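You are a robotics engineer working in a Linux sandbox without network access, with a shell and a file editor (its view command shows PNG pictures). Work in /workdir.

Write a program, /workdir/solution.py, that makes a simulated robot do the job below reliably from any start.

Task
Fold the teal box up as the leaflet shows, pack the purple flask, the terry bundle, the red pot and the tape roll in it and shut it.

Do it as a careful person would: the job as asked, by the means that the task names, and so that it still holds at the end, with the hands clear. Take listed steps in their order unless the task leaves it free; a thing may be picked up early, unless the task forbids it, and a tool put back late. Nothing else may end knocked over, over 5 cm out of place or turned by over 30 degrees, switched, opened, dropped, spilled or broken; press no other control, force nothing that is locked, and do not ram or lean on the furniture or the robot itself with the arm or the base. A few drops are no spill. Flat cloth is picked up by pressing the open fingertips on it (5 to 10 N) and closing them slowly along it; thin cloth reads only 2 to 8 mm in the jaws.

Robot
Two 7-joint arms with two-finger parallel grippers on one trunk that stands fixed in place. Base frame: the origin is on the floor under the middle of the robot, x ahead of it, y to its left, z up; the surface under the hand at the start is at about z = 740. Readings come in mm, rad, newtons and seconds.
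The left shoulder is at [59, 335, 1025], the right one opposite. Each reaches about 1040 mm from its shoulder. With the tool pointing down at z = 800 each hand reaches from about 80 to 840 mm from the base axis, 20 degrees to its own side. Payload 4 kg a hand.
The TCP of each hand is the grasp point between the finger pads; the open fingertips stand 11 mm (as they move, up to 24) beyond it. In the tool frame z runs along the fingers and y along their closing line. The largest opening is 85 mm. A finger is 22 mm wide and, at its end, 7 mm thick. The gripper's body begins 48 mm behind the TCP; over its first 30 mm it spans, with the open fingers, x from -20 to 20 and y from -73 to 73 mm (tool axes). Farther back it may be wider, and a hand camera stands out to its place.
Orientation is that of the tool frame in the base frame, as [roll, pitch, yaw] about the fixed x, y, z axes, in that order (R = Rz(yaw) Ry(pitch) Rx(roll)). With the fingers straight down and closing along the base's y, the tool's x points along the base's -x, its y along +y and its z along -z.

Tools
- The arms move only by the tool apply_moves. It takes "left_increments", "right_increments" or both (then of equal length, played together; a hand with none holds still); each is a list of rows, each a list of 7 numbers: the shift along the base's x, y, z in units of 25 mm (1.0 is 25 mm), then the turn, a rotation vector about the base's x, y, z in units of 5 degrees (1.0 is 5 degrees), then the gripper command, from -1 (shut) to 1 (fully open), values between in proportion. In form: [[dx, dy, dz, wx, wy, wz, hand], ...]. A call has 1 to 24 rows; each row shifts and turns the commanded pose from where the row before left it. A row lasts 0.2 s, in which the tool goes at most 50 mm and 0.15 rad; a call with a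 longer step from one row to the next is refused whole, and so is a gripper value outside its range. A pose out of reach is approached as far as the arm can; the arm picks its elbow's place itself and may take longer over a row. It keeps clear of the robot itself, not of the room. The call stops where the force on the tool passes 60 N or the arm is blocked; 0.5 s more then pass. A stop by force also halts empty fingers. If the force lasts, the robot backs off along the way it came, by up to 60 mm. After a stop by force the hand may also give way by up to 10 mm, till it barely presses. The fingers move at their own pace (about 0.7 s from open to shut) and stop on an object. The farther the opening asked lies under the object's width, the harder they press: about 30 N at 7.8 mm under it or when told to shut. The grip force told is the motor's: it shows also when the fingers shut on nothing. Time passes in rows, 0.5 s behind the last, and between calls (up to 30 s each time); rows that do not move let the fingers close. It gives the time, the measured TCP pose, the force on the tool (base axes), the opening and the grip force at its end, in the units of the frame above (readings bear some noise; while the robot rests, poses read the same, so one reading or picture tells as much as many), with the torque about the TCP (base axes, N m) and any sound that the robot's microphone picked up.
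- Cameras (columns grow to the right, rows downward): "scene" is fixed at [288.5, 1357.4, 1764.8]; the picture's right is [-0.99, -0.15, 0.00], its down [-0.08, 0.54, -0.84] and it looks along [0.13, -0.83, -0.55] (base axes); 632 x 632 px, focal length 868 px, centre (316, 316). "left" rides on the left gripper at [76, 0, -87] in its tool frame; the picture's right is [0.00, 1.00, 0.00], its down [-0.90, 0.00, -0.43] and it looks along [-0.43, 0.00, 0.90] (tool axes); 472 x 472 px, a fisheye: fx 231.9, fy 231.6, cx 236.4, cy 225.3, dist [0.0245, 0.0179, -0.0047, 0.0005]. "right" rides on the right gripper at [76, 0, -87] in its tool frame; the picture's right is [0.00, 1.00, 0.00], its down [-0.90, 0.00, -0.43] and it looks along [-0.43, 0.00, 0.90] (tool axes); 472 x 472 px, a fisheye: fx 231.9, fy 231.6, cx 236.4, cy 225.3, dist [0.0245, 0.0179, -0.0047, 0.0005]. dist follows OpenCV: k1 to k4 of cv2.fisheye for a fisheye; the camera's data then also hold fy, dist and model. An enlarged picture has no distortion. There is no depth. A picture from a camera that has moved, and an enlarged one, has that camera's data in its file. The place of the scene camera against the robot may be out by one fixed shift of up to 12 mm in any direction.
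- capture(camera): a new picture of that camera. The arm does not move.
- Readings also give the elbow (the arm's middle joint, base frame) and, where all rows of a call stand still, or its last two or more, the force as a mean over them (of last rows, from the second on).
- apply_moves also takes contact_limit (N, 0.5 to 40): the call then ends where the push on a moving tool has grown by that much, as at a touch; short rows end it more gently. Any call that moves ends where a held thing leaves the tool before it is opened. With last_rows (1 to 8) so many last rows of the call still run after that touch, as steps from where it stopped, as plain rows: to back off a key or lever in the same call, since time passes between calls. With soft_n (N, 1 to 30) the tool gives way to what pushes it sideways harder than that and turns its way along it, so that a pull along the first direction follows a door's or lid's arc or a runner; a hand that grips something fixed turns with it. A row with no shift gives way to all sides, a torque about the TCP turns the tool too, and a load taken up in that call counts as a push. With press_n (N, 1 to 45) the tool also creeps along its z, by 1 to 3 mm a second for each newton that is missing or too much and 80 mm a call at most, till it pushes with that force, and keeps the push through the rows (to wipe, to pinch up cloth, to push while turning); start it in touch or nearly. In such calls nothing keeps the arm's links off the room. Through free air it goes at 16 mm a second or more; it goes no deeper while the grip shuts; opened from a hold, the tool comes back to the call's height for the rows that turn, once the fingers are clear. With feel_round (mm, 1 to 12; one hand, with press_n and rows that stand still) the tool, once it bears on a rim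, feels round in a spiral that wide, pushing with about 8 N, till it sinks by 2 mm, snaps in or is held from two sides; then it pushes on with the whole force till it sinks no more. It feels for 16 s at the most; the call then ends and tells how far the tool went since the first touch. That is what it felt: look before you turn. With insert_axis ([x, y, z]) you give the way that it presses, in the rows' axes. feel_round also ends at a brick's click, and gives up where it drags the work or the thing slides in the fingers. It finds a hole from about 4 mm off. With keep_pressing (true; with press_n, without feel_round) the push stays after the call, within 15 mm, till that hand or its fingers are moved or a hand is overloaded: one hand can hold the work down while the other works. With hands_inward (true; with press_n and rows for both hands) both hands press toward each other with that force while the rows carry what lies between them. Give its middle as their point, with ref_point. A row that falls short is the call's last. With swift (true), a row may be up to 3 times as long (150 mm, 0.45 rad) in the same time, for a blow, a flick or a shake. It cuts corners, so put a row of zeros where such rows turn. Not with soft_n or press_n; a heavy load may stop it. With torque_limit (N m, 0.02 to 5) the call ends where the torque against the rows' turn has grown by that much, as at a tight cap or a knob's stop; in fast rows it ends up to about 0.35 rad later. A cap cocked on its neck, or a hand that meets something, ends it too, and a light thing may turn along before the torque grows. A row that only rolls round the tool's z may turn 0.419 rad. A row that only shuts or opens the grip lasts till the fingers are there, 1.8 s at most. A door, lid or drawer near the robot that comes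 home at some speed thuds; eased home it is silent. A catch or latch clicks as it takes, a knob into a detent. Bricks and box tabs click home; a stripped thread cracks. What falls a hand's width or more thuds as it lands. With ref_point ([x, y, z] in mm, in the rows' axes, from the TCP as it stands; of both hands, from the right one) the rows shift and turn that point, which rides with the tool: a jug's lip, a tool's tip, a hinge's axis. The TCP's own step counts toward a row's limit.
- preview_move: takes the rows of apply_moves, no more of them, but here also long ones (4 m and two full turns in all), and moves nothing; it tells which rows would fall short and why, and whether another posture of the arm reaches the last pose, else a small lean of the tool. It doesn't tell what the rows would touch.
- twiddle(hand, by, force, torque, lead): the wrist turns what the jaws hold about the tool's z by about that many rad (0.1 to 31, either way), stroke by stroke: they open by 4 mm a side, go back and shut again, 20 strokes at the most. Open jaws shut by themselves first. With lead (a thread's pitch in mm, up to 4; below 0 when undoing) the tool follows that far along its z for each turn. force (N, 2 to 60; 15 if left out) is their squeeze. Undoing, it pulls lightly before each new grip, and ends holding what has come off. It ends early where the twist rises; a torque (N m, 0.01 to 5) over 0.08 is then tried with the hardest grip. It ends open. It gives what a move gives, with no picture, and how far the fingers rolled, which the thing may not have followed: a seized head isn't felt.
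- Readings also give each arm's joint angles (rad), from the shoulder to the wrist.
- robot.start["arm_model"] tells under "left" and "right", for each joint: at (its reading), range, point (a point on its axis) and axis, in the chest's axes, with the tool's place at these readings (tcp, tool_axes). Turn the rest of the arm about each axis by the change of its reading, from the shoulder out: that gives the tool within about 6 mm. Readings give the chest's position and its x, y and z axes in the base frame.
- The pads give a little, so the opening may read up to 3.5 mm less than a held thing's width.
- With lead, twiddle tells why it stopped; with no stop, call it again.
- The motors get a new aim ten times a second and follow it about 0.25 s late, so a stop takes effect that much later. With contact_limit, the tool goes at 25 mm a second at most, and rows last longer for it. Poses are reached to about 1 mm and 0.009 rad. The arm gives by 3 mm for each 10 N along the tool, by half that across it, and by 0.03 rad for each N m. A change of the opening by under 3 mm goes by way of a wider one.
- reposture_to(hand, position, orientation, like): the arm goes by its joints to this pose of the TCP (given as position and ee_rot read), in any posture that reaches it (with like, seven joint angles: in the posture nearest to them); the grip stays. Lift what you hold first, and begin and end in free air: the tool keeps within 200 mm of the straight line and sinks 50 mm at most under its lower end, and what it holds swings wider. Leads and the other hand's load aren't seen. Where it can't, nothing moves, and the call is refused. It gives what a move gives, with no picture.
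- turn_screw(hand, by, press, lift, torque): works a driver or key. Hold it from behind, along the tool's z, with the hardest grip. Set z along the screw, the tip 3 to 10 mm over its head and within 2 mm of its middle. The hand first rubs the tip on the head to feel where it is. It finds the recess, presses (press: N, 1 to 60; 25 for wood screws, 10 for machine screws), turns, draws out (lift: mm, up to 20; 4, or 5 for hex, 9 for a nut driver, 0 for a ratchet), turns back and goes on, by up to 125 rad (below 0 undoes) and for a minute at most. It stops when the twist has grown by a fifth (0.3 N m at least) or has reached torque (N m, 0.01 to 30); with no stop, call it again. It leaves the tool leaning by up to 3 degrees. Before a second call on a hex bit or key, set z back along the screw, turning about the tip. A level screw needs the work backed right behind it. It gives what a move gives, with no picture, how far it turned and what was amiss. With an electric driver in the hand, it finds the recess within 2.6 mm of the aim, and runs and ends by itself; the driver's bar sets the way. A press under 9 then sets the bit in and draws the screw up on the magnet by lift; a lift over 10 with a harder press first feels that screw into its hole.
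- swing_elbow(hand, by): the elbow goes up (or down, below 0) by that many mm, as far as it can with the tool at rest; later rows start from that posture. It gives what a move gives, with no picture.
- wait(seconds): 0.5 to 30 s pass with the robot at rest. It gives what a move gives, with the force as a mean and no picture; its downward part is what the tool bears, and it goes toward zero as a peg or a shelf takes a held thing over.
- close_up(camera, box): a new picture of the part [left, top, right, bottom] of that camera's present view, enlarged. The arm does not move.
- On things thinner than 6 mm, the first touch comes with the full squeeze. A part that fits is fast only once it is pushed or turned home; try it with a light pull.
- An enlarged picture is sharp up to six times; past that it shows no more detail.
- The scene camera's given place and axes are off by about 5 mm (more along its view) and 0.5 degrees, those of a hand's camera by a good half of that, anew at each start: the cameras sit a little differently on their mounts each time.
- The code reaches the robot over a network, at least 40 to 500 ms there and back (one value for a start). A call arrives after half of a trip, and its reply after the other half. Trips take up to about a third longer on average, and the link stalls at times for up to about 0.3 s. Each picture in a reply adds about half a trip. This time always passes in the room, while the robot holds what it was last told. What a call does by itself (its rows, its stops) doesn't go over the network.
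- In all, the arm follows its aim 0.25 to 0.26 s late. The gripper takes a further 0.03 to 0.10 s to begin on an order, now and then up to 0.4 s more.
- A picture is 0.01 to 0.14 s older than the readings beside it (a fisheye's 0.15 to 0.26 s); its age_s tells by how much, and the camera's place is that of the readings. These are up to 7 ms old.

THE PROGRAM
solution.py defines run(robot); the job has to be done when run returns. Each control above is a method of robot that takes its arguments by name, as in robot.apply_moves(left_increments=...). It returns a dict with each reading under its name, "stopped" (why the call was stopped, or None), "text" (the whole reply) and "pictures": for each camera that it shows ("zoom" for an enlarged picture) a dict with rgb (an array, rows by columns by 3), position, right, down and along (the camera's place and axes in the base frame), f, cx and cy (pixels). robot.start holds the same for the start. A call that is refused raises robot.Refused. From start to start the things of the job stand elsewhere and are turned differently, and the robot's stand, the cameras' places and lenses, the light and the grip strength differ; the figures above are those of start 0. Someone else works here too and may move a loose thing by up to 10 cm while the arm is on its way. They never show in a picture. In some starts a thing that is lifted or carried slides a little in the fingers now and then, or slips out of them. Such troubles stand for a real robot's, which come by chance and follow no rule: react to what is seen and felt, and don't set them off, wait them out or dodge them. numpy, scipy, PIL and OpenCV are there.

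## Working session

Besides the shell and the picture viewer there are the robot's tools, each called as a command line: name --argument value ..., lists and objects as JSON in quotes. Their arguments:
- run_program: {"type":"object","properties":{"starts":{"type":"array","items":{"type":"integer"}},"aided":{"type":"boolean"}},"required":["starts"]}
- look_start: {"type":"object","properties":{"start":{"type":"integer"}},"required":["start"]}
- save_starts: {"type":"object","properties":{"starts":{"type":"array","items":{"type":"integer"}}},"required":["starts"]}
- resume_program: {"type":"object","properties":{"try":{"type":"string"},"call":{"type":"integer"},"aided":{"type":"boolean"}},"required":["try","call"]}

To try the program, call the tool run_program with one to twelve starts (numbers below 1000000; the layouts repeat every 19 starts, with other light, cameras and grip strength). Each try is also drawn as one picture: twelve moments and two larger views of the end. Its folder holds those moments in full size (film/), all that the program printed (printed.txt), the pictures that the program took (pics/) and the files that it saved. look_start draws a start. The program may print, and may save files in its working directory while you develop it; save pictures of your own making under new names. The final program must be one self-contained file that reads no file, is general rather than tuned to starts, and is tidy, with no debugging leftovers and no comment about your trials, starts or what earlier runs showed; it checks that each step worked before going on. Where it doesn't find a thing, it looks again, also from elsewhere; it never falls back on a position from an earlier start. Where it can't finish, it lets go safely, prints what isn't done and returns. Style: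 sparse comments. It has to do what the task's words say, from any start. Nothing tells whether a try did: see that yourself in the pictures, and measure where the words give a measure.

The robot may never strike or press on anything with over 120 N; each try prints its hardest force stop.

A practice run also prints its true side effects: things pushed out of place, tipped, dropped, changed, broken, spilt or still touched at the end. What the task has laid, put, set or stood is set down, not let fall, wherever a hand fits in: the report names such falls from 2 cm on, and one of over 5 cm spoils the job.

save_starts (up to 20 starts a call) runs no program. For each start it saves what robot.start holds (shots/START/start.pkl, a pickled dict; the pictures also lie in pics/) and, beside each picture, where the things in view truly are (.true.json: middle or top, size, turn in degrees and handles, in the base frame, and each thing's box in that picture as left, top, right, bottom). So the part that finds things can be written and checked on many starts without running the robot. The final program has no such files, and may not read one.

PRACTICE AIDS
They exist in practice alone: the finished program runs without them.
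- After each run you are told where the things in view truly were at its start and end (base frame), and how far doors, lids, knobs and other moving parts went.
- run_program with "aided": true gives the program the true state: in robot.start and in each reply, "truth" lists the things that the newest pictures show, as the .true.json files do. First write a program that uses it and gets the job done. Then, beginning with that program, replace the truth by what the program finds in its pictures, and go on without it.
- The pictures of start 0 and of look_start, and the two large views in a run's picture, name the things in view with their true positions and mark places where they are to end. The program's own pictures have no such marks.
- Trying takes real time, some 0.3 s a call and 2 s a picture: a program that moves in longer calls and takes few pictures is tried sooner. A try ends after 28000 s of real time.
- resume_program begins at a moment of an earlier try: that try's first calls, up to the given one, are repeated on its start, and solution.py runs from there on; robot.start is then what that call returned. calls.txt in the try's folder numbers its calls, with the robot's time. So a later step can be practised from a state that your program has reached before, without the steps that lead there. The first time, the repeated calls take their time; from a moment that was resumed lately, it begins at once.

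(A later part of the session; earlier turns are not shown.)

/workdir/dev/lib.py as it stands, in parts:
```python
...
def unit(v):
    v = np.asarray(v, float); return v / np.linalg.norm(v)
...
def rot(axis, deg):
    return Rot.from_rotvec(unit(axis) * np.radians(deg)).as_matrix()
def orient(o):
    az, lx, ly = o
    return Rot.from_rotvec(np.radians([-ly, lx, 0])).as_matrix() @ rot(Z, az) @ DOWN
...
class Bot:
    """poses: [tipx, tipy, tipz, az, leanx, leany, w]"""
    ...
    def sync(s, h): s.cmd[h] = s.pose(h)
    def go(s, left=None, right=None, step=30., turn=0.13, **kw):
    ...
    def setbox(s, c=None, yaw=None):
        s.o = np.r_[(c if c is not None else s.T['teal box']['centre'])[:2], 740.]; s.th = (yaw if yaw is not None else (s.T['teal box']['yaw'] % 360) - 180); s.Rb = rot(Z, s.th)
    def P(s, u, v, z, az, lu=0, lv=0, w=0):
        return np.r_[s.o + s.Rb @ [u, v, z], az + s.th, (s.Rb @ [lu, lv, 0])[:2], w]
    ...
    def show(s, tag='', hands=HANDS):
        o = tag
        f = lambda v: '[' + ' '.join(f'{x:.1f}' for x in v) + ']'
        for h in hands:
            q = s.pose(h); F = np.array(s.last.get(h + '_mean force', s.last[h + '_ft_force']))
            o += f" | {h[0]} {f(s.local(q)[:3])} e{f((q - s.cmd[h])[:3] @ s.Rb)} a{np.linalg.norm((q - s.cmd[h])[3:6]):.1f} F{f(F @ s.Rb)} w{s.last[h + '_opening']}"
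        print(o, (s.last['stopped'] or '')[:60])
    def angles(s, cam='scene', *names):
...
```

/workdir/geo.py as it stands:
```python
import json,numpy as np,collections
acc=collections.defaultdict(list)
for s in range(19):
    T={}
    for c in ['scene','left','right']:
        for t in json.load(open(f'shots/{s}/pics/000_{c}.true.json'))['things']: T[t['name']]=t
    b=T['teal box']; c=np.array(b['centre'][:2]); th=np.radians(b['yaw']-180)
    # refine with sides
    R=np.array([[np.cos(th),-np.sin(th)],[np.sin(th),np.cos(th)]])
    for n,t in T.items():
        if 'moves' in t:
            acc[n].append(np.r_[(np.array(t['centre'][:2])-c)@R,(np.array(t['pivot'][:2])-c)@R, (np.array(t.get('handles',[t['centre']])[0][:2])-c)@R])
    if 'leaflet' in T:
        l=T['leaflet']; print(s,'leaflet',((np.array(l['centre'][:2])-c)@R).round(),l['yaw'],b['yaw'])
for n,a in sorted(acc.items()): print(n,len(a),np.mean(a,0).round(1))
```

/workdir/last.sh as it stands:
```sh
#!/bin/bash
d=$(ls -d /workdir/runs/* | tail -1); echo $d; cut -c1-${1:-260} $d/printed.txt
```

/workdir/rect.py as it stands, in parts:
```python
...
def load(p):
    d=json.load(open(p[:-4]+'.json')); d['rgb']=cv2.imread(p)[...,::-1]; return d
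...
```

View /workdir/pics/leaf.png

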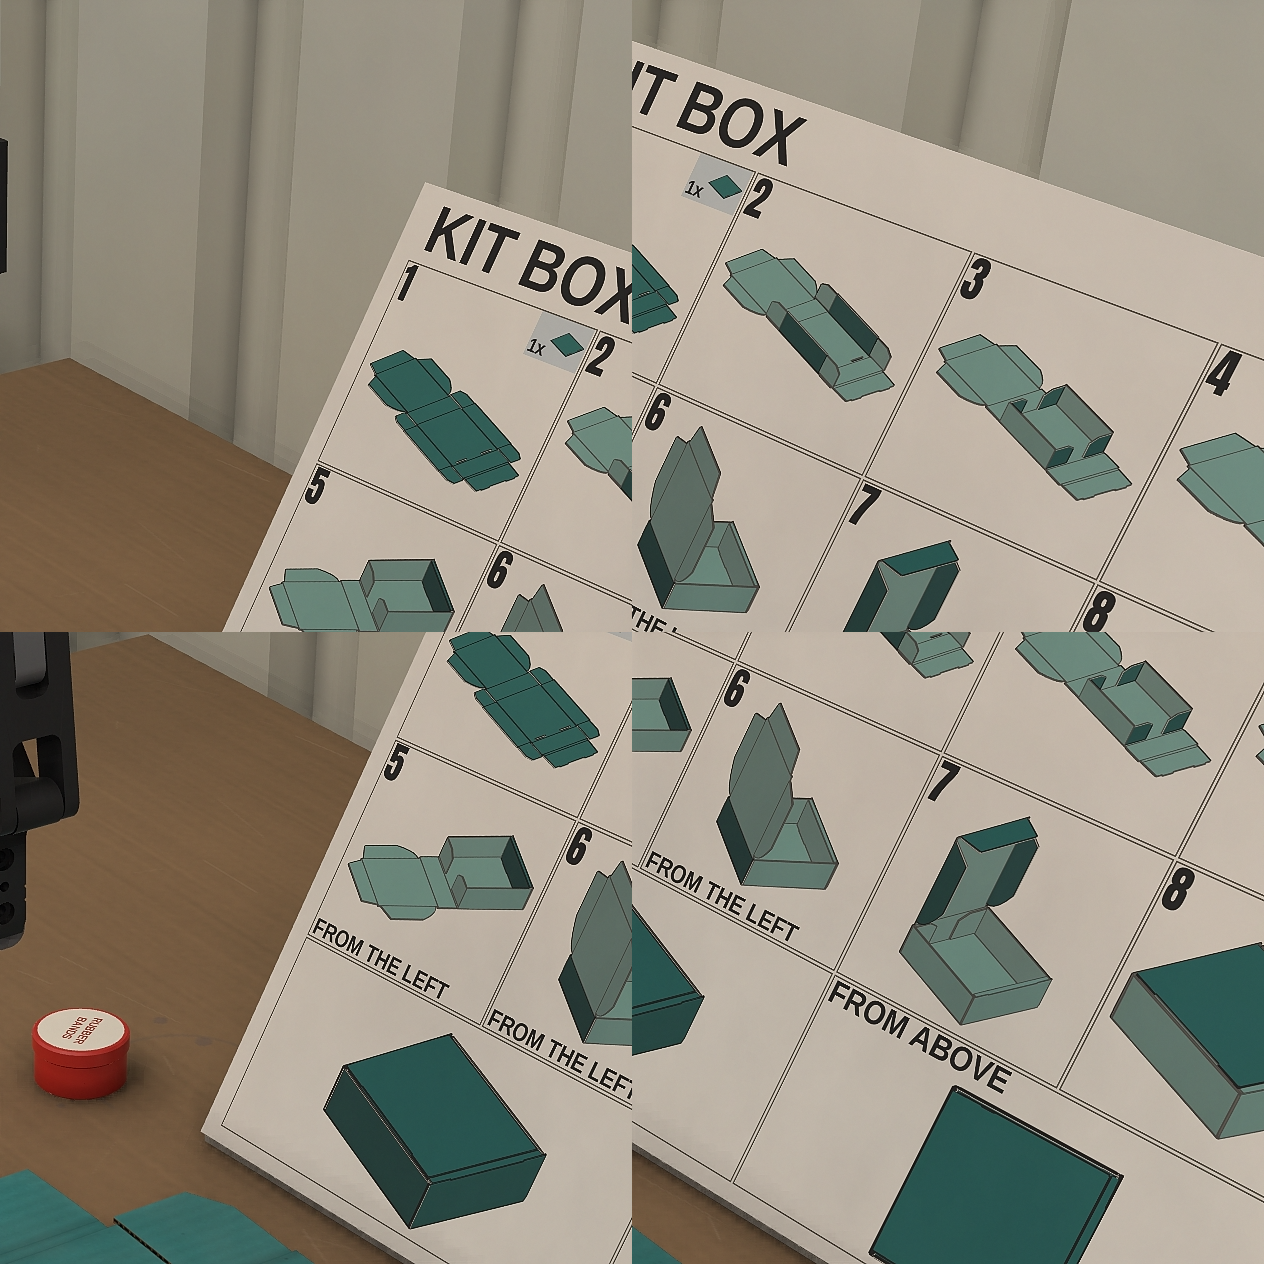

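View /workdir/pics/tops.png

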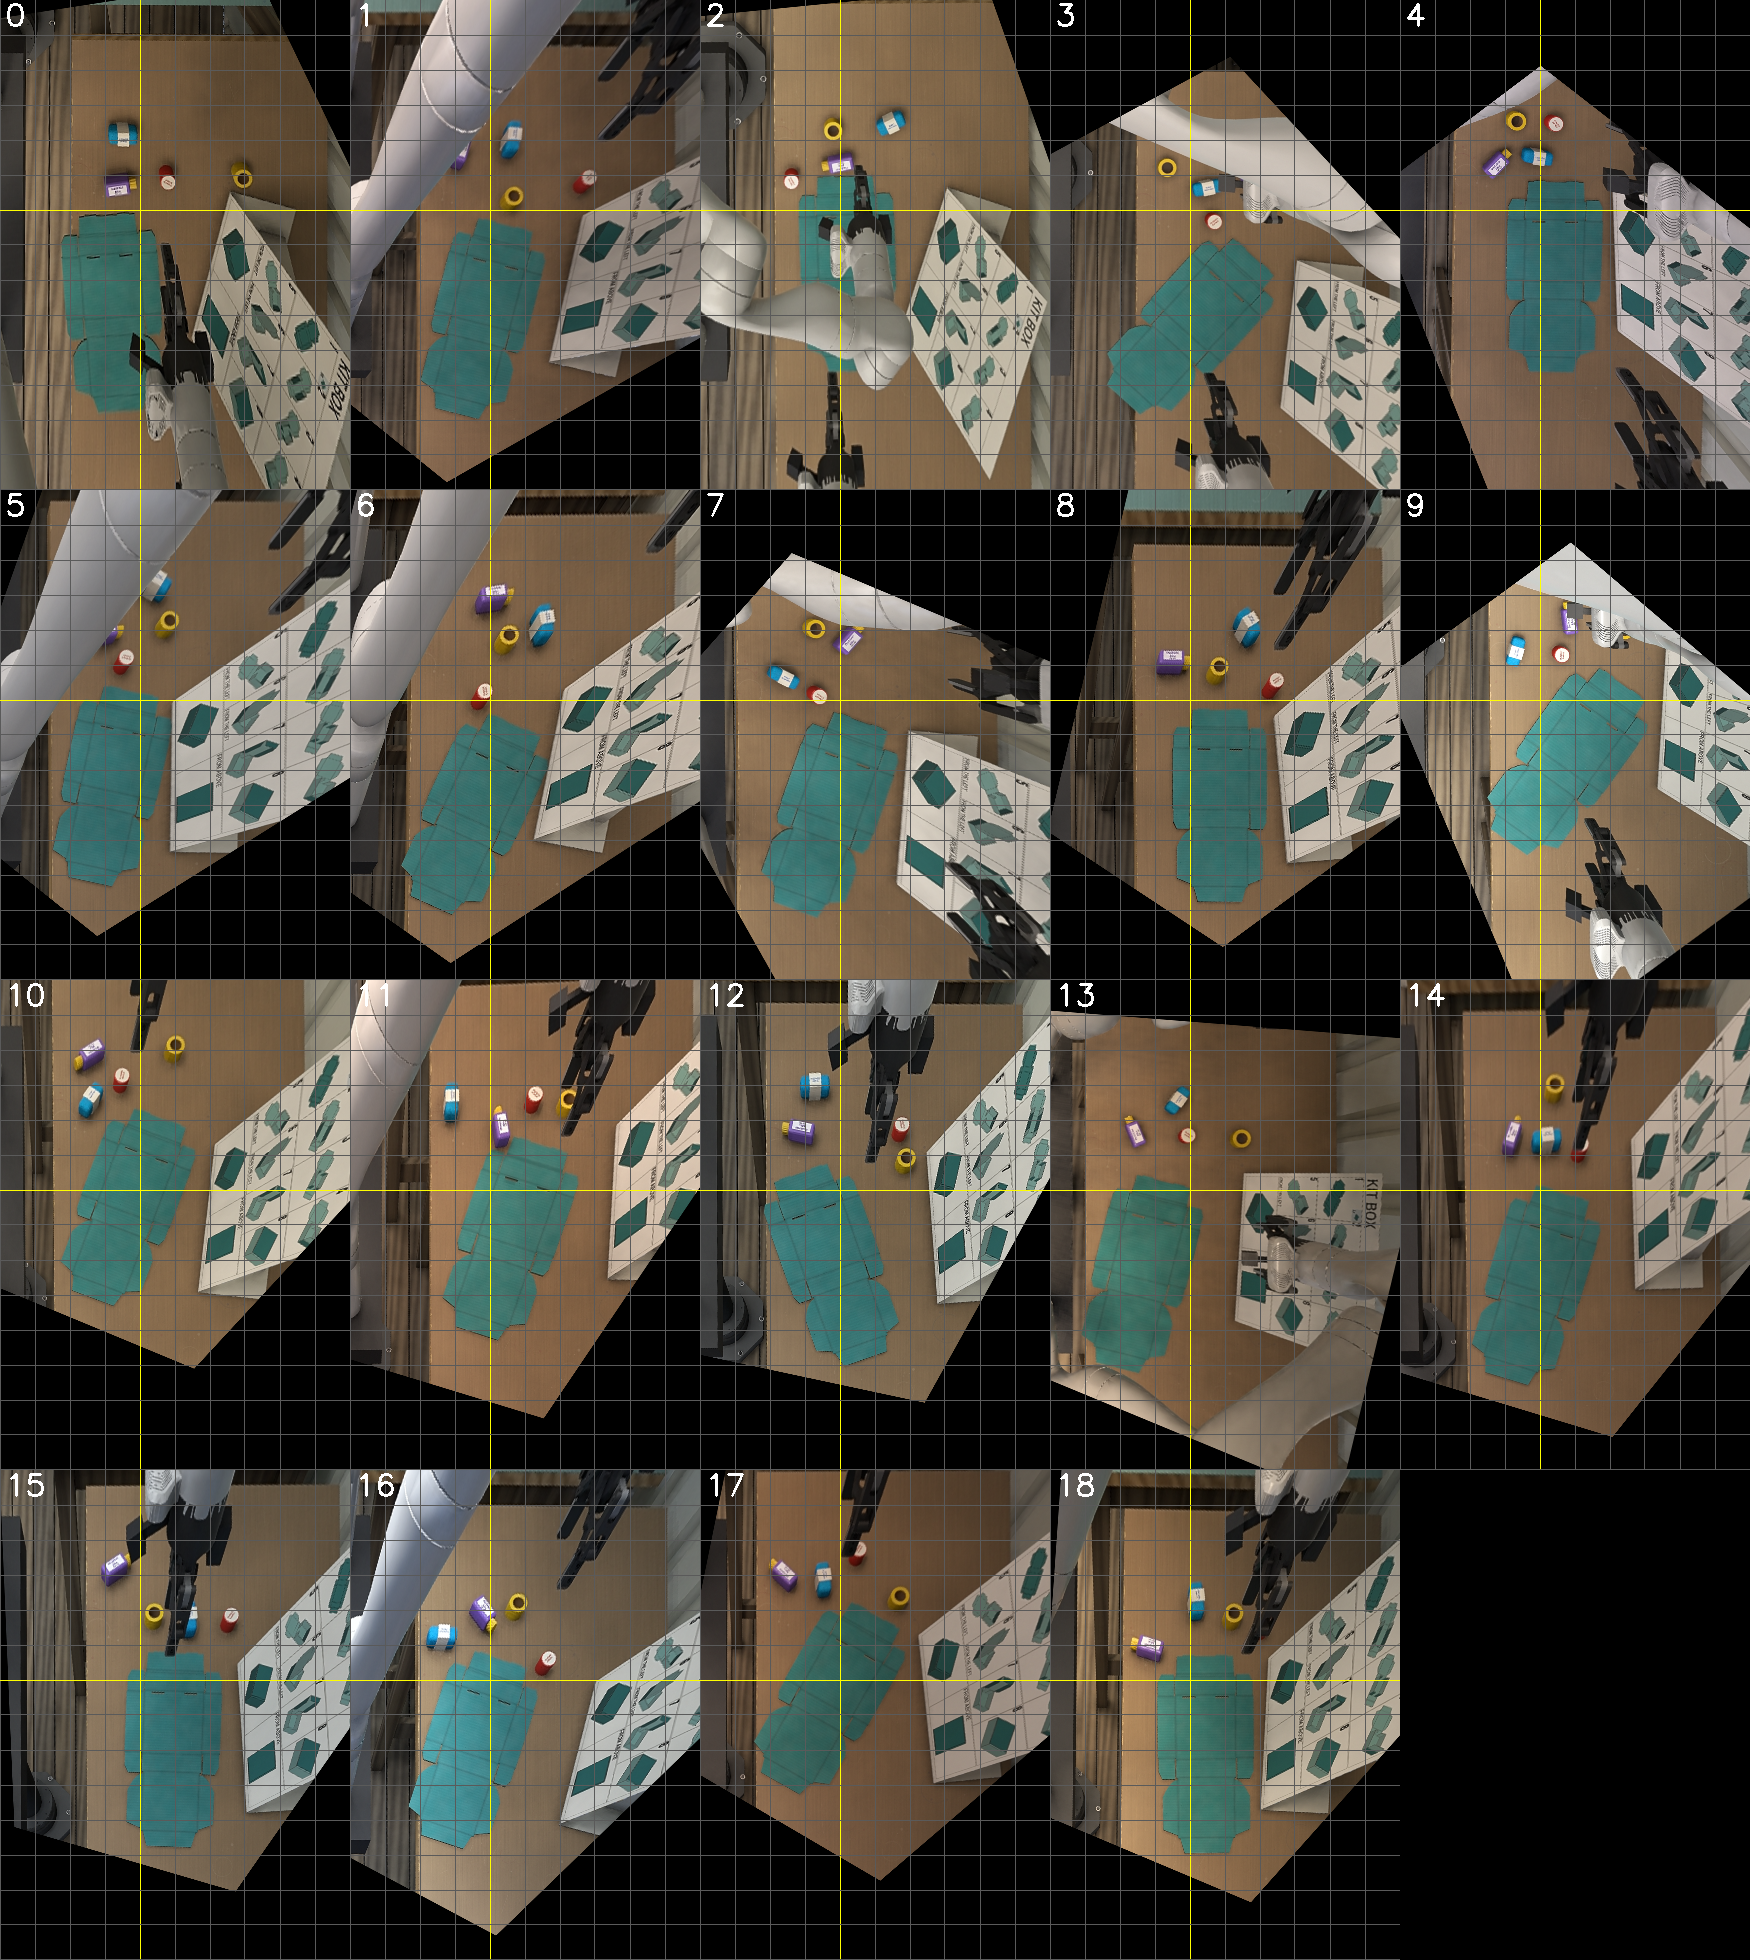

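View /workdir/pics/blank.png

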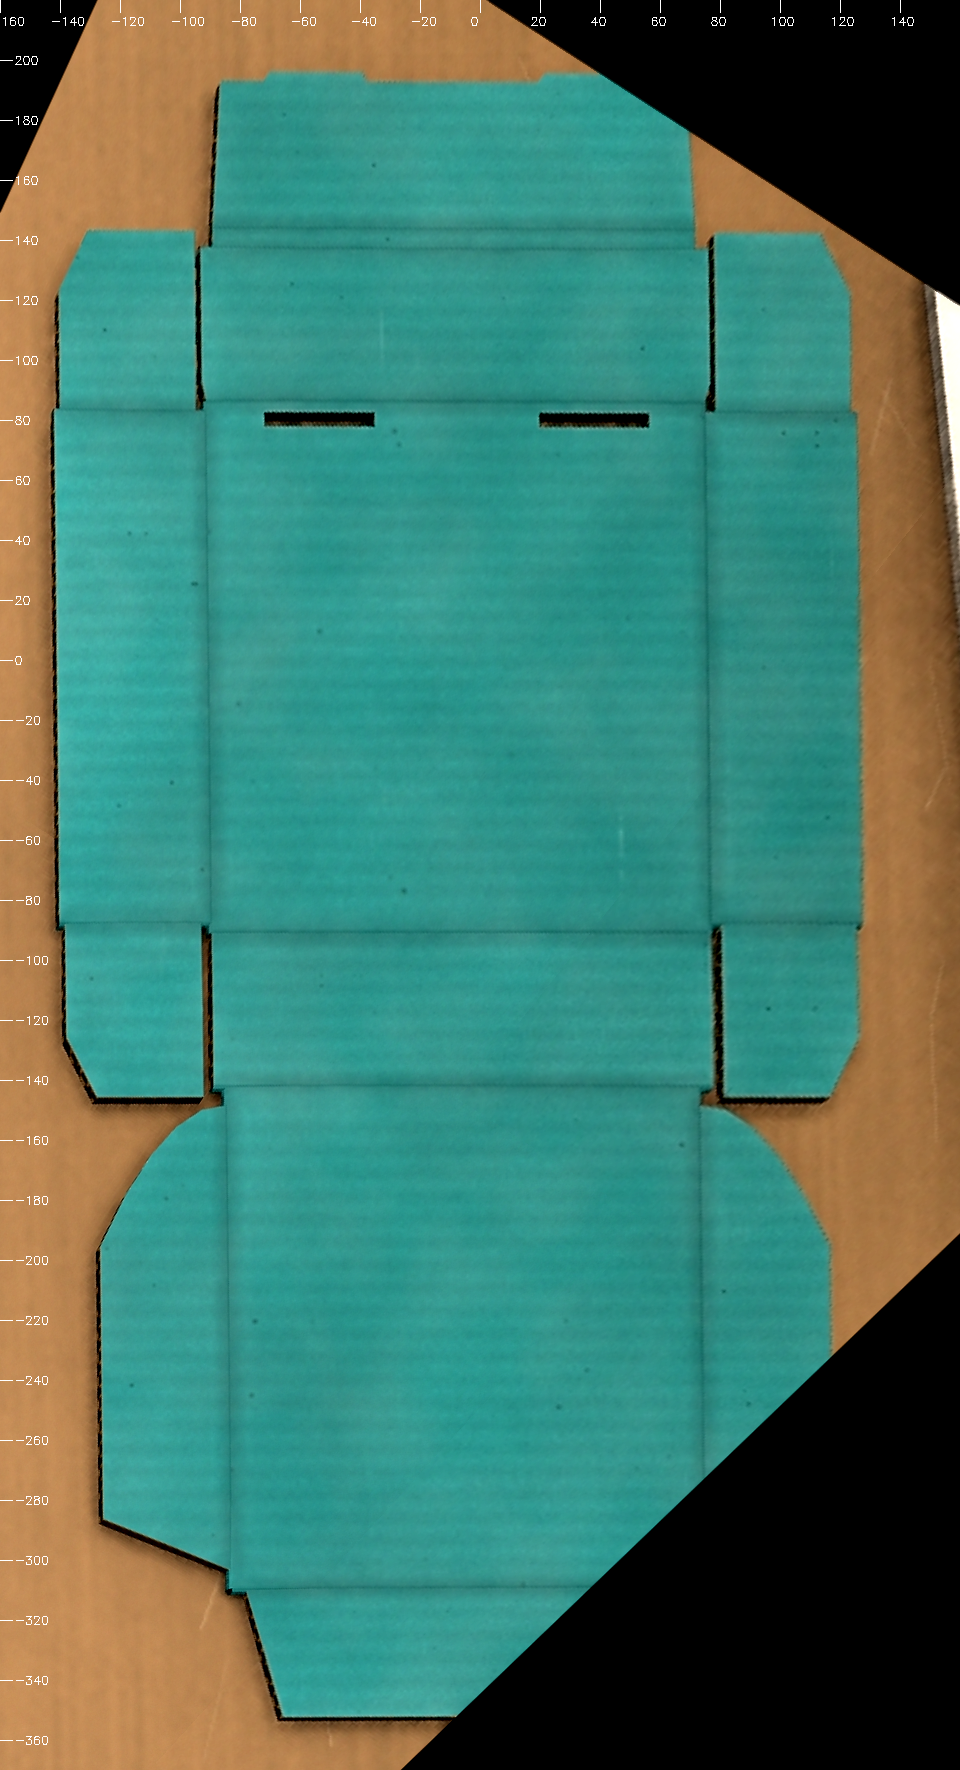

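```bash
cd /workdir; python3 geo.py; python3 - <<'E'
import json,numpy as np
for s in range(19):
    T={}
    for c in ['scene','left','right']:
        for t in json.load(open(f'shots/{s}/pics/000_{c}.true.json'))['things']: T[t['name']]=t
    b=T['teal box']; l=T.get('leaflet',{})
    print(s,b['centre'][:2],b['yaw']%360-180,'leaf',l.get('centre'),l.get('yaw'),[T[n]['centre'][:2] for n in ('purple flask','terry bundle','red pot','tape roll') if n in T])
E
```

```text
0 leaflet [372.  13.] -105.0 -176.0
5 leaflet [254.   2.] -91.0 168.0
6 leaflet [224. 156.] -101.0 156.0
7 leaflet [278.  38.] -95.0 160.0
13 leaflet [347.  84.] -94.0 166.0
teal box back wall 19 [   0.2 -114.7    0.   -89.     0.2 -114.7]
teal box front wall 19 [-1.00e-01  1.15e+02 -2.00e-01  8.93e+01 -1.00e-01  1.15e+02]
teal box inner wall 13 [-2.000e-01  1.722e+02 -1.000e-01  1.470e+02 -2.000e-01  1.893e+02]
teal box left back ear 17 [ 109.5 -113.9  110.2  -85.4   99.4 -136. ]
teal box left front ear 11 [109.3 115.3 110.   86.   98.9 138. ]
teal box left lid wing 4 [  99.6 -227.3   79.7 -224.4  114.5 -239.2]
teal box left side 19 [109.5   0.3  84.    0.2 109.5   0.3]
teal box lid 8 [   0.6 -224.     0.3 -139.8    0.6 -224. ]
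teal box lid flap 1 [  -0.6 -329.2   -0.9 -308.4   -1.4 -343.4]
teal box right back ear 16 [-109.4 -114.3 -110.2  -85.7 -105.2 -136.3]
teal box right front ear 15 [-109.6  115.  -110.3   85.9 -105.3  137.8]
teal box right lid wing 8 [ -98.9 -227.7  -79.1 -224.4 -113.9 -239.7]
teal box right side 19 [-1.098e+02 -1.000e-01 -8.400e+01 -1.000e-01 -1.098e+02 -1.000e-01]
teal box wall top 16 [ -0.3 143.8  -0.3 140.2  -0.3 143.8]
0 [414.0, -186.0] 4.0 leaf [784.0, -147.0, 873.0] -105.0 [[436.0, 111.0], [442.0, 251.0], [566.0, 131.0], [775.0, 137.0]]
1 [490.0, -245.0] -14.0 leaf None None [[408.0, 144.0], [545.0, 170.0], [750.0, 55.0], [549.0, 10.0]]
2 [505.0, -83.0] 1.0 leaf None None [[478.0, 158.0], [628.0, 272.0], [348.0, 116.0], [466.0, 253.0]]
3 [550.0, -269.0] -42.0 leaf None None [[682.0, 113.0], [544.0, 75.0], [562.0, -18.0], [432.0, 130.0]]
4 [535.0, -121.0] 0.0 leaf None None [[366.0, 135.0], [474.0, 153.0], [519.0, 247.0], [415.0, 252.0]]
5 [433.0, -179.0] -12.0 leaf [682.0, -230.0, 873.0] -91.0 [[395.0, 160.0], [531.0, 292.0], [445.0, 83.0], [569.0, 190.0]]
6 [456.0, -262.0] -24.0 leaf [724.0, -211.0, 873.0] -101.0 [[466.0, 246.0], [593.0, 171.0], [435.0, -18.0], [503.0, 140.0]]
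7 [472.0, -229.0] -20.0 leaf [746.0, -288.0, 873.0] -95.0 [[502.0, 189.0], [319.0, 86.0], [411.0, 35.0], [407.0, 216.0]]
8 [589.0, -224.0] -1.0 leaf None None [[453.0, 89.0], [660.0, 188.0], [733.0, 27.0], [578.0, 72.0]]
9 [606.0, -106.0] -36.0 leaf None None [[569.0, 243.0], [420.0, 151.0], [545.0, 142.0], [720.0, 208.0]]
10 [485.0, 11.0] -21.0 leaf None None [[352.0, 357.0], [356.0, 232.0], [442.0, 289.0], [593.0, 379.0]]
11 [541.0, -89.0] -19.0 leaf None None [[488.0, 136.0], [354.0, 205.0], [579.0, 208.0], [672.0, 198.0]]
12 [461.0, -161.0] 19.0 leaf None None [[389.0, 127.0], [435.0, 247.0], [671.0, 134.0], [685.0, 50.0]]
13 [376.0, -163.0] -14.0 leaf [733.0, -165.0, 873.0] -94.0 [[336.0, 170.0], [458.0, 256.0], [485.0, 157.0], [638.0, 148.0]]
14 [516.0, -210.0] -18.0 leaf None None [[435.0, 125.0], [527.0, 107.0], [620.0, 85.0], [553.0, 259.0]]
15 [595.0, -126.0] -2.0 leaf None None [[437.0, 296.0], [636.0, 150.0], [750.0, 150.0], [539.0, 164.0]]
16 [475.0, -134.0] -18.0 leaf None None [[482.0, 163.0], [360.0, 98.0], [655.0, 31.0], [574.0, 193.0]]
17 [490.0, 13.0] -30.0 leaf None None [[321.0, 290.0], [434.0, 271.0], [531.0, 347.0], [646.0, 222.0]]
18 [533.0, -150.0] 1.0 leaf None None [[364.0, 53.0], [497.0, 179.0], [682.0, 116.0], [600.0, 145.0]]
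```

```bash
cd /workdir; cat > dev/ops.py <<'E'

def at(q, x=0., y=0., z=0.):
    q = np.array(q, float); q[:3] -= orient(q[3:6]) @ [x, y, z]; return q
def up(q, d):
    q = np.array(q, float); q[2] += d; return q
def e(a): return np.array([np.cos(np.radians(a)), np.sin(np.radians(a))])
PIV = {'left side': (84, 0), 'right side': (-84, 0), 'front wall': (0, 89), 'back wall': (0, -89)}
def locate(b, cams='right'):
    T = {}
    for c in cams.split():
        for t in b.robot.capture(camera=c)['truth']: T[t['name'].replace('teal box ', '')] = t
    b.T.update(T); t = b.T['teal box']
    A = [(0, 0)] + [p for n, p in PIV.items() if n in T]; B = [t['centre'][:2]] + [T[n]['pivot'][:2] for n in PIV if n in T]
    if 'lid' in T and abs(b.T['back wall']['now']) < 2: A.append((0, -140)); B.append(T['lid']['pivot'][:2])
    A = np.array(A, float); B = np.array(B, float); a = (A - A.mean(0)) @ [1, 1j]; c = (B - B.mean(0)) @ [1, 1j]
    y = t['yaw'] % 360 - 180; th = np.degrees(np.angle((c * a.conj()).sum() + 8000 * np.exp(1j * np.radians(y))))
    o = B.mean(0) - (rot(Z, th)[:2, :2] @ A.mean(0)); b.setbox(o, th); print('  box', o.round(1), round(th, 1), 't', b.last.get('t'))
def hold(b, h, q, force, bias=(0, 0)):
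    b.go(**{h: [up(q, 80), up(q, 9)]})
    b.axis = [float(x) for x in unit(b.Rb @ [bias[0], bias[1], -1])]
    b.go(**{h: [b.cmd[h]] * 9}, press_n=force, keep_pressing=True, insert_axis=b.axis)
def release(b, h, d=100):
    b.go(**{h: [b.cmd[h]] * 8}, press_n=1.5, insert_axis=getattr(b, 'axis', [0, 0, -1])); b.sync(h)
    b.go(**{h: up(b.cmd[h], 30)}, step=15); b.sync(h)
    b.go(**{h: up(b.cmd[h], d - 30)})

def fold_side(b, su, v=40):
    h = 'right'; az = 0 if su > 0 else 180; L = 51; preload = 13
    b.go(right=b.P(su * 160, v, 130, az))
    hold(b, 'left', b.P(-40 * su, v, 3, 0 if su < 0 else -180, -8 * su, 20), 38, (.25 * su, 0))
    F = lambda s, z: b.P(su * (84 + s + 11), v, z, az)
    b.go(right=[F(L + 6, 70), F(L + 6, 4)])
    b.go(right=[F(L + 6, -2.5), F(L + 1, -2.5)] + [F(L - preload, -2.5)] * 3, step=3); b.show('in')
    b.go(right=[F(L * e(a)[0] - preload, L * e(a)[1] + 3) for a in (0, 5, 10, 15, 20, 25, 30, 34, 34, 34)], step=3); b.show('arc', [h])
    b.go(right=[F(L * .9, L * .55), F(L + 6, L * .5), F(L + 6, 2)], step=8)
    def push(a):
        c, s = e(a)
        if a <= 90: return F(L * c - np.interp(a, [15, 35, 70], [9, 7, 2]), max(1.5 + L * s - 9 + 2 * c, 1.5))
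        r = L - 9; return F(r * c - 2 * s, 1.5 + r * s + np.interp(a, [90, 160], [0, 1]) * c)
    b.go(right=F(L * .96 - 9, 2), step=5)
    b.go(right=[push(a) for a in np.arange(15, 146, 5)] + [push(145)] * 2); b.show('push', [h])
    b.robot.wait(seconds=12)
    b.go(right=[push(a) for a in np.arange(145, 94, -10)] + [F(22, L - 9), F(22, 110)]); b.angles(h)

def fold_ear(b, su, sv, gap=13, z=27):
    h = 'left' if sv > 0 else 'right'
    F = lambda u, v, z, w: b.P(su * (u + w / 2), sv * v, z, 90 * sv, 0, 8 * sv, w)
    b.go(**{h: [F(123, 122, 90, 20), F(123, 122, z, 20)]})
    b.go(**{h: [F(100, 122, z, 30), F(80, 122, z, 46), F(60, 118, z, 46), F(48, 108, z, 46), F(46, 97, z, 48), F(46, 75, z, 48), F(48, 62, z, 46)]}, step=7); b.show('round', [h]); b.angles(h)
    b.go(**{h: [F(87 - w, 62, z, w) for w in (36, 30, 24, 18, gap, gap, gap, gap)]}); b.show('pinch', [h]); b.angles(h)
    b.go(**{h: [F(87 - w, 62, z, w) for w in (25, 35)] + [F(46, 62, z, 48), F(46, 80, z, 48), F(46, 105, z, 48), F(46, 105, 100, 48)]}, step=12); b.angles(h)

def chain(a1, a2, r=48):
    return np.array([89, 1.5]) + 51.3 * e(a1) + 6.7 * e(a1 + a2 / 2) + r * e(a1 + a2)
def front_a(b):
    h = 'left'; F = lambda v, z: b.P(0, v + 11, z, 90)
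    b.go(left=[F(201, 90), F(201, 4)])
    b.go(left=[F(201, -2), F(196, -2)] + [F(189, -2)] * 3, step=3); b.show('in')
    b.go(left=[F(*(chain(a, min(a, 14)) - [6, 0] )) for a in (1, 3, 6, 10, 14, 18, 22, 26, 30, 34, 34, 34)], step=5); b.show('arc', [h]); b.angles(h)
    b.go(left=[F(180, 68), F(205, 50), F(205, 12)], step=12); b.angles(h)
    b.go(left=[F(*(chain(a, min(a - 13, 14)) - [3, 10])) for a in range(14, 77, 4)], step=8); b.show('up', [h]); b.angles(h)
    b.go(left=[F(*(chain(a, c, 38) + 2 * e(a + c - 90) - [3, 0])) for a, c in [(80, 14), (85, 14)] + [(90, c) for c in range(14, 95, 8)]], step=8); b.show('over', [h]); b.angles(h)
    b.robot.wait(seconds=3)
    b.go(left=[F(55, 80), F(90, 92), F(130, 88), F(150, 88), F(150, 130)], step=12); b.angles(h)
E
cat > dev/e1.py <<'E'
def run(robot):
    b = Bot(robot); b.setbox(); P = b.P
    b.go(left=P(0, 120, 200, -180, 0, 15), right=P(-100, -100, 200, 180)); locate(b, 'right left')
    fold_side(b, 1); release(b, 'left'); locate(b)
    b.go(left=P(0, 140, 130, -180, 0, 20), right=P(100, -120, 130, 0))
    b.go(left=P(0, 140, 130, 0, 0, 20), right=P(-160, -120, 130, 180), turn=.14)
    fold_side(b, -1); locate(b)
    b.go(right=P(-140, -140, 120, 180)); b.go(right=P(-140, -140, 120, -90, 0, -8, 20))
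    fold_ear(b, -1, -1); fold_ear(b, 1, -1)
    release(b, 'left'); b.go(left=P(0, 160, 130, 90, 0, 10, 20)); locate(b, 'left right')
    hold(b, 'right', P(0, -35, 3, -90, 0, -15), 25, (0, .2))
    fold_ear(b, -1, 1, 15); fold_ear(b, 1, 1, 15); locate(b, 'left')
    front_a(b)
E
cat > mk.sh <<'E'
#!/bin/bash
cd /workdir; cat dev/lib.py dev/ops.py dev/e1.py > solution.py; python3 -m py_compile solution.py
E
chmod +x mk.sh; ./mk.sh
```

```text
(no output)
```

run_program --starts '[2]' --aided true

```text
start 2: the program ran to its end; ended at 211 s after 90 calls; force stops 0; side effects: kit box is still touched; picture: runs/017_start2/film.png
truly, at the start (base frame, mm): teal box middle [505.0, -83.0, 741.0], turned -179.0 degrees; purple flask middle [478.0, 158.0, 753.0], turned -169.0 degrees; teal box inside top [505.0, -85.0, 743.0], turned -179.0 degrees; terry bundle middle [628.0, 272.0, 754.0], turned 25.0 degrees; red pot middle [348.0, 116.0, 752.0], turned -64.0 degrees; tape roll middle [466.0, 253.0, 749.0], turned 114.0 degrees; teal box inner wall middle [500.0, 89.0, 741.0], turned to -0.0 degrees (shut 90.0, open 0.0); teal box right side middle [395.0, -86.0, 741.0], turned to 0.0 degrees (shut 90.0, open 0.0); teal box right back ear middle [398.0, -200.0, 741.0], turned to 0.0 degrees (shut 90.0, open 0.0); teal box back wall middle [508.0, -198.0, 741.0], turned to -0.0 degrees (shut 90.0, open 0.0); teal box wall top middle [501.0, 61.0, 741.0], turned to -0.0 degrees (shut 90.0, open 0.0); teal box front wall middle [502.0, 32.0, 741.0], turned to -0.0 degrees (shut 90.0, open 0.0); teal box right front ear middle [392.0, 29.0, 741.0], turned to -0.0 degrees (shut 90.0, open 0.0); teal box left side middle [614.0, -80.0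, 741.0], turned to 0.0 degrees (shut 90.0, open 0.0); teal box right lid wing middle [411.0, -313.0, 741.0], turned to 0.0 degrees (shut 90.0, open 0.0); teal box left front ear middle [611.0, 35.0, 741.0], turned to -0.0 degrees (shut 90.0, open 0.0)
truly, at the end (base frame, mm): teal box middle [509.0, -94.0, 741.0], turned -175.0 degrees; purple flask middle [418.0, 187.0, 753.0], turned -170.0 degrees; teal box inside top [509.0, -96.0, 743.0], turned -175.0 degrees; terry bundle middle [628.0, 272.0, 754.0], turned 25.0 degrees; red pot middle [348.0, 116.0, 752.0], turned -64.0 degrees; tape roll middle [466.0, 253.0, 749.0], turned 114.0 degrees; teal box back wall middle [519.0, -209.0, 741.0], turned to 0.2 degrees (shut 90.0, open 0.0); teal box left side middle [597.0, -87.0, 767.0], turned to 81.4 degrees (shut 90.0, open 0.0); teal box right side middle [418.0, -102.0, 766.0], turned to 74.1 degrees (shut 90.0, open 0.0); teal box left back ear middle [605.0, -201.0, 767.0], turned to 1.8 degrees (shut 90.0, open 0.0); teal box right back ear middle [429.0, -216.0, 766.0], turned to 2.6 degrees (shut 90.0, open 0.0); teal box left front ear middle [560.0, -2.0, 771.0], turned to 85.7 degrees (shut 90.0, open 0.0); teal box front wall middle [500.0, 20.0, 742.0], turned to 0.4 degrees (shut 90.0, open 0.0); teal box inner wall middle [495.0, 77.0, 743.0], turned to 5.0 degrees (shut 90.0, open 0.0); teal box wall top middle [497.0, 49.0, 742.0], turned to -1.6 degrees (shut 90.0, open 0.0); teal box right front ear middle [410.0, 13.0, 766.0], turned to 2.5 degrees (shut 90.0, open 0.0)
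truly, parts that move: teal box inner wall turns from 90 (shut) to 0 (open) degrees: -0 at the start, -0 to 5 on the way, 5 at the end; teal box right side turns from 90 (shut) to 0 (open) degrees: 0 at the start, 0 to 140.6 on the way, 74.1 at the end; teal box right back ear turns from 90 (shut) to 0 (open) degrees: 0 at the start, -12.4 to 3.9 on the way, 2.6 at the end; teal box back wall turns from 90 (shut) to 0 (open) degrees: -0 at the start, -0 to 0.8 on the way, 0.2 at the end; teal box wall top turns from 90 (shut) to 0 (open) degrees: -0 at the start, -1.6 to 1.5 on the way, -1.6 at the end; teal box front wall turns from 90 (shut) to 0 (open) degrees: -0 at the start, -3.3 to 1.1 on the way, 0.4 at the end; teal box right front ear turns from 90 (shut) to 0 (open) degrees: -0 at the start, -12.5 to 14.1 on the way, 2.5 at the end; teal box left side turns from 90 (shut) to 0 (open) degrees: 0 at the start, 0 to 139.8 on the way, 81.4 at the end
0
pinch | r [81.4 -60.9 27.0] e[0.9 1.1 0.0] a0.3 F[0.3 0.2 -0.2] w13.6 
     front_wall=1 Lback_ear=2 Lfront_ear=-1 Lside=84 Rfront_ear=-1 Rside=84 wall_top=1 | box [-1.  0.  1.] -0.7330797404319469 0
     front_wall=1 Lback_ear=2 Lfront_ear=-1 Lside=83 Rfront_ear=-1 Rside=84 wall_top=1 | box [-1.  0.  1.] -0.7330797404319469 0
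  box [505. -85.] 0.0 t 146.5
round | l [-71.0 73.4 25.3] e[0.0 11.4 -1.7] a1.2 F[-4.0 17.8 2.1] w49.5 
     back_wall=1 front_wall=-3 inner_wall=1 Lback_ear=2 Lfront_ear=-1 Lside=83 Rback_ear=2 Rfront_ear=14 Rside=108 wall_top=2 | box [  8. -12.   3.] 2.0 1
pinch | l [-77.5 70.4 26.9] e[2.0 8.4 -0.1] a0.7 F[-0.2 12.4 3.1] w32.4 
     inner_wall=1 Lback_ear=2 Lfront_ear=-1 Lside=83 Rback_ear=2 Rfront_ear=13 Rside=94 | box [  6. -14.   1.] 4.0 0
     inner_wall=1 Lback_ear=2 Lfront_ear=-1 Lside=83 Rback_ear=2 Rfront_ear=2 Rside=84 | box [  6. -12.   1.] 4.0 0
round | l [70.4 61.5 26.6] e[-0.6 -0.5 -0.4] a0.4 F[-0.5 0.5 -0.2] w45.9 
     inner_wall=1 Lback_ear=2 Lfront_ear=128 Lside=82 Rback_ear=2 Rfront_ear=2 Rside=84 wall_top=1 | box [  4. -10.   1.] 5.0 0
pinch | l [78.6 62.0 26.5] e[-0.9 0.0 -0.5] a0.3 F[0.1 -0.0 0.7] w13.2 
     inner_wall=1 Lback_ear=2 Lfront_ear=161 Lside=88 Rback_ear=2 Rfront_ear=2 Rside=84 wall_top=1 | box [  4. -10.   1.] 5.0 0
     inner_wall=1 Lback_ear=2 Lfront_ear=86 Lside=81 Rback_ear=2 Rfront_ear=2 Rside=84 wall_top=1 | box [  4. -10.   1.] 5.0 0
  box [509.1 -95.1] 4.8 t 179.8
in | l [0.2 207.0 -0.3] e[0.2 7.0 1.7] a0.8 F[-0.9 10.7 8.3] w0.3 | r [-0.6 -21.4 4.7] e[5.5 3.1 -7.3] a0.8 F[-1.0 -5.5 22.8] w0.0 
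arc | l [-1.1 173.9 69.4] e[-1.1 0.2 -0.9] a0.3 F[-0.1 -0.0 -0.2] w0.3 
     inner_wall=5 Lback_ear=2 Lfront_ear=86 Lside=81 Rback_ear=2 Rfront_ear=2 Rside=74 wall_top=-2 | box [-0.  0.  1.] 0.23862528003240868 0
     inner_wall=5 Lback_ear=2 Lfront_ear=86 Lside=81 Rback_ear=2 Rfront_ear=2 Rside=74 wall_top=-2 | box [-0.  0.  1.] 0.23862528003240868 0
up | l [0.3 113.9 95.1] e[0.3 0.1 -0.3] a0.3 F[-0.7 0.3 0.2] w0.3 
     inner_wall=5 Lback_ear=2 Lfront_ear=86 Lside=81 Rback_ear=3 Rfront_ear=2 Rside=74 wall_top=-2 | box [-0.  0.  1.] 0.23862528003240868 0
over | l [-0.3 54.4 56.2] e[-0.3 0.3 -0.5] a0.3 F[0.3 -0.4 0.6] w0.3 
     inner_wall=5 Lback_ear=2 Lfront_ear=86 Lside=81 Rback_ear=3 Rfront_ear=2 Rside=74 wall_top=-2 | box [-0.  0.  1.] 0.23862528003240868 0
     inner_wall=5 Lback_ear=2 Lfront_ear=86 Lside=81 Rback_ear=3 Rfront_ear=2 Rside=74 wall_top=-2 | box [0. 1. 1.] 0.23862528003240868 0
```

```bash
cd /workdir; ./last.sh 200 | head -34; cat runs/017_start2/calls.txt | cut -c1-100 | awk '{printf "%s; ", $0}' | cut -c1-3500
```

```text
/workdir/runs/017_start2
  box [504.7 -83. ] 1.4 t 2.2
in | l [-37.2 38.1 3.6] e[2.8 -1.9 -8.4] a1.3 F[-11.1 8.2 36.1] w0.0 | r [146.6 37.9 2.4] e[13.6 -2.1 4.9] a2.0 F[19.8 1.6 0.1] w0.0 
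arc | r [132.1 37.4 36.4] e[7.8 -2.6 4.9] a1.1 F[10.2 -1.5 3.6] w0.0 
push | r [64.4 38.3 30.8] e[5.0 -1.7 5.8] a0.8 F[4.3 -0.9 6.5] w0.0 
     Lback_ear=-1 Lfront_ear=-1 Lside=83 | box [ 1. -3.  1.] -0.3743056938126301 0
  box [505. -84.] 1.3 t 53.3
in | l [41.2 38.8 3.5] e[1.2 -1.2 -8.5] a2.4 F[-2.2 7.9 38.7] w0.0 | r [-144.1 41.0 -0.3] e[-11.1 1.0 2.2] a1.2 F[-19.1 -1.7 12.2] w0.0 
arc | r [-132.1 40.3 30.6] e[-7.8 0.3 -0.9] a1.1 F[-13.4 -2.0 3.8] w0.0 
push | r [-60.0 41.2 28.5] e[-0.6 1.2 3.5] a0.3 F[-5.5 -2.4 8.7] w0.0 
     Lback_ear=-1 Lfront_ear=-1 Lside=83 Rback_ear=-1 Rfront_ear=-1 Rside=84 | box [ 4. -2.  1.] -0.25526108147457194 0
  box [509. -86.] 0.7 t 101.4
round | r [-70.5 -61.7 27.3] e[0.5 0.3 0.3] a0.2 F[-0.7 -0.4 -0.7] w46.0 
     front_wall=1 Lback_ear=-1 Lfront_ear=-1 Lside=83 Rback_ear=4 Rfront_ear=-1 Rside=84 wall_top=1 | box [-0. -1.  1.] 0.2669202595680531 0
pinch | r [-79.7 -61.4 27.4] e[0.8 0.6 0.4] a0.2 F[-0.4 0.1 0.1] w13.1 
     front_wall=1 Lback_ear=-1 Lfront_ear=-1 Lside=83 Rback_ear=4 Rfront_ear=-1 Rside=89 wall_top=1 | box [-0. -1.  1.] 0.2669202595680531 0
     front_wall=1 Lback_ear=-1 Lfront_ear=-1 Lside=83 Rback_ear=4 Rfront_ear=-1 Rside=84 wall_top=1 | box [-0. -1.  1.] 0.2669202595680531 0
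round | r [71.3 -61.0 26.8] e[0.3 1.0 -0.2] a0.3 F[-0.1 0.0 0.4] w46.6 
     front_wall=1 Lback_ear=2 Lfront_ear=-1 Lside=83 Rback_ear=4 Rfront_ear=-1 Rside=84 wall_top=1 | box [-1.  0.  1.] -0.7330797404319469 0
pinch | r [81.4 -60.9 27.0] e[0.9 1.1 0.0] a0.3 F[0.3 0.2 -0.2] w13.6 
     front_wall=1 Lback_ear=2 Lfront_ear=-1 Lside=84 Rfront_ear=-1 Rside=84 wall_top=1 | box [-1.  0.  1.] -0.7330797404319469 0
     front_wall=1 Lback_ear=2 Lfront_ear=-1 Lside=83 Rfront_ear=-1 Rside=84 wall_top=1 | box [-1.  0.  1.] -0.7330797404319469 0
  box [505. -85.] 0.0 t 146.5
round | l [-71.0 73.4 25.3] e[0.0 11.4 -1.7] a1.2 F[-4.0 17.8 2.1] w49.5 
     back_wall=1 front_wall=-3 inner_wall=1 Lback_ear=2 Lfront_ear=-1 Lside=83 Rback_ear=2 Rfront_ear=14 Rside=108 wall_top=2 | box [  8. -12.   3.] 2.0 1
pinch | l [-77.5 70.4 26.9] e[2.0 8.4 -0.1] a0.7 F[-0.2 12.4 3.1] w32.4 
     inner_wall=1 Lback_ear=2 Lfront_ear=-1 Lside=83 Rback_ear=2 Rfront_ear=13 Rside=94 | box [  6. -14.   1.] 4.0 0
     inner_wall=1 Lback_ear=2 Lfront_ear=-1 Lside=83 Rback_ear=2 Rfront_ear=2 Rside=84 | box [  6. -12.   1.] 4.0 0
round | l [70.4 61.5 26.6] e[-0.6 -0.5 -0.4] a0.4 F[-0.5 0.5 -0.2] w45.9 
     inner_wall=1 Lback_ear=2 Lfront_ear=128 Lside=82 Rback_ear=2 Rfront_ear=2 Rside=84 wall_top=1 | box [  4. -10.   1.] 5.0 0
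pinch | l [78.6 62.0 26.5] e[-0.9 0.0 -0.5] a0.3 F[0.1 -0.0 0.7] w13.2 
     inner_wall=1 Lback_ear=2 Lfront_ear=161 Lside=88 Rback_ear=2 Rfront_ear=2 Rside=84 wall_top=1 | box [  4. -10.   1.] 5.0 0
     inner_wall=1 Lback_ear=2 Lfront_ear=86 Lside=81 Rback_ear=2 Rfront_ear=2 Rside=84 wall_top=1 | box [  4. -10.   1.] 5.0 0
  box [509.1 -95.1] 4.8 t 179.8
1 2.2 s apply_moves; 2 2.3 s capture; 3 2.4 s capture; 4 7.8 s apply_moves; 5 8.6 s apply_moves; 6 10.8 s apply_moves; 7 13.2 s apply_moves; 8 15.8 s apply_moves; 9 18.8 s apply_moves; 10 23.0 s apply_moves; 11 25.2 s apply_moves; 12 26.6 s apply_moves; 13 32.0 s apply_moves; 14 33.6 s apply_moves; 15 46.1 s wait; 16 48.7 s apply_moves; 17 48.8 s capture; 18 51.1 s apply_moves; 19 52.1 s apply_moves; 20 53.3 s apply_moves; 21 53.4 s capture; 22 55.2 s apply_moves; 23 60.4 s apply_moves; 24 62.2 s apply_moves; 25 64.2 s apply_moves; 26 66.6 s apply_moves; 27 68.4 s apply_moves; 28 71.4 s apply_moves; 29 75.6 s apply_moves; 30 77.9 s apply_moves; 31 79.2 s apply_moves; 32 84.7 s apply_moves; 33 86.2 s apply_moves; 34 98.8 s wait; 35 101.4 s apply_moves; 36 101.5 s capture; 37 101.7 s capture; 38 103.7 s apply_moves; 39 109.1 s apply_moves; 40 112.3 s apply_moves; 41 113.9 s apply_moves; 42 118.8 s apply_moves; 43 118.9 s capture; 44 121.3 s apply_moves; 45 121.4 s capture; 46 125.0 s apply_moves; 47 125.1 s capture; 48 127.8 s apply_moves; 49 132.7 s apply_moves; 50 132.8 s capture; 51 135.0 s apply_moves; 52 135.1 s capture; 53 138.8 s apply_moves; 54 138.8 s capture; 55 141.1 s apply_moves; 56 142.2 s apply_moves; 57 143.3 s apply_moves; 58 146.5 s apply_moves; 59 146.6 s capture; 60 146.8 s capture; 61 149.6 s apply_moves; 62 152.0 s apply_moves; 63 154.2 s apply_moves; 64 159.1 s apply_moves; 65 159.2 s capture; 66 161.4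 s apply_moves; 67 161.5 s capture; 68 165.9 s apply_moves; 69 166.0 s capture; 70 168.7 s apply_moves; 71 173.8 s apply_moves; 72 173.8 s capture; 73 176.1 s apply_moves; 74 176.2 s capture; 75 179.8 s apply_moves; 76 179.9 s capture; 77 180.1 s capture; 78 182.4 s apply_moves; 79 184.9 s apply_moves; 80 190.3 s apply_moves; 81 190.3 s capture; 82 193.6 s apply_moves; 83 193.6 s capture; 84 198.7 s apply_moves; 85 198.8 s capture; 86 202.6 s apply_moves; 87 202.7 s capture; 88 206.3 s wait; 89 210.3 s apply_moves; 90 210.4 s capture; 
```

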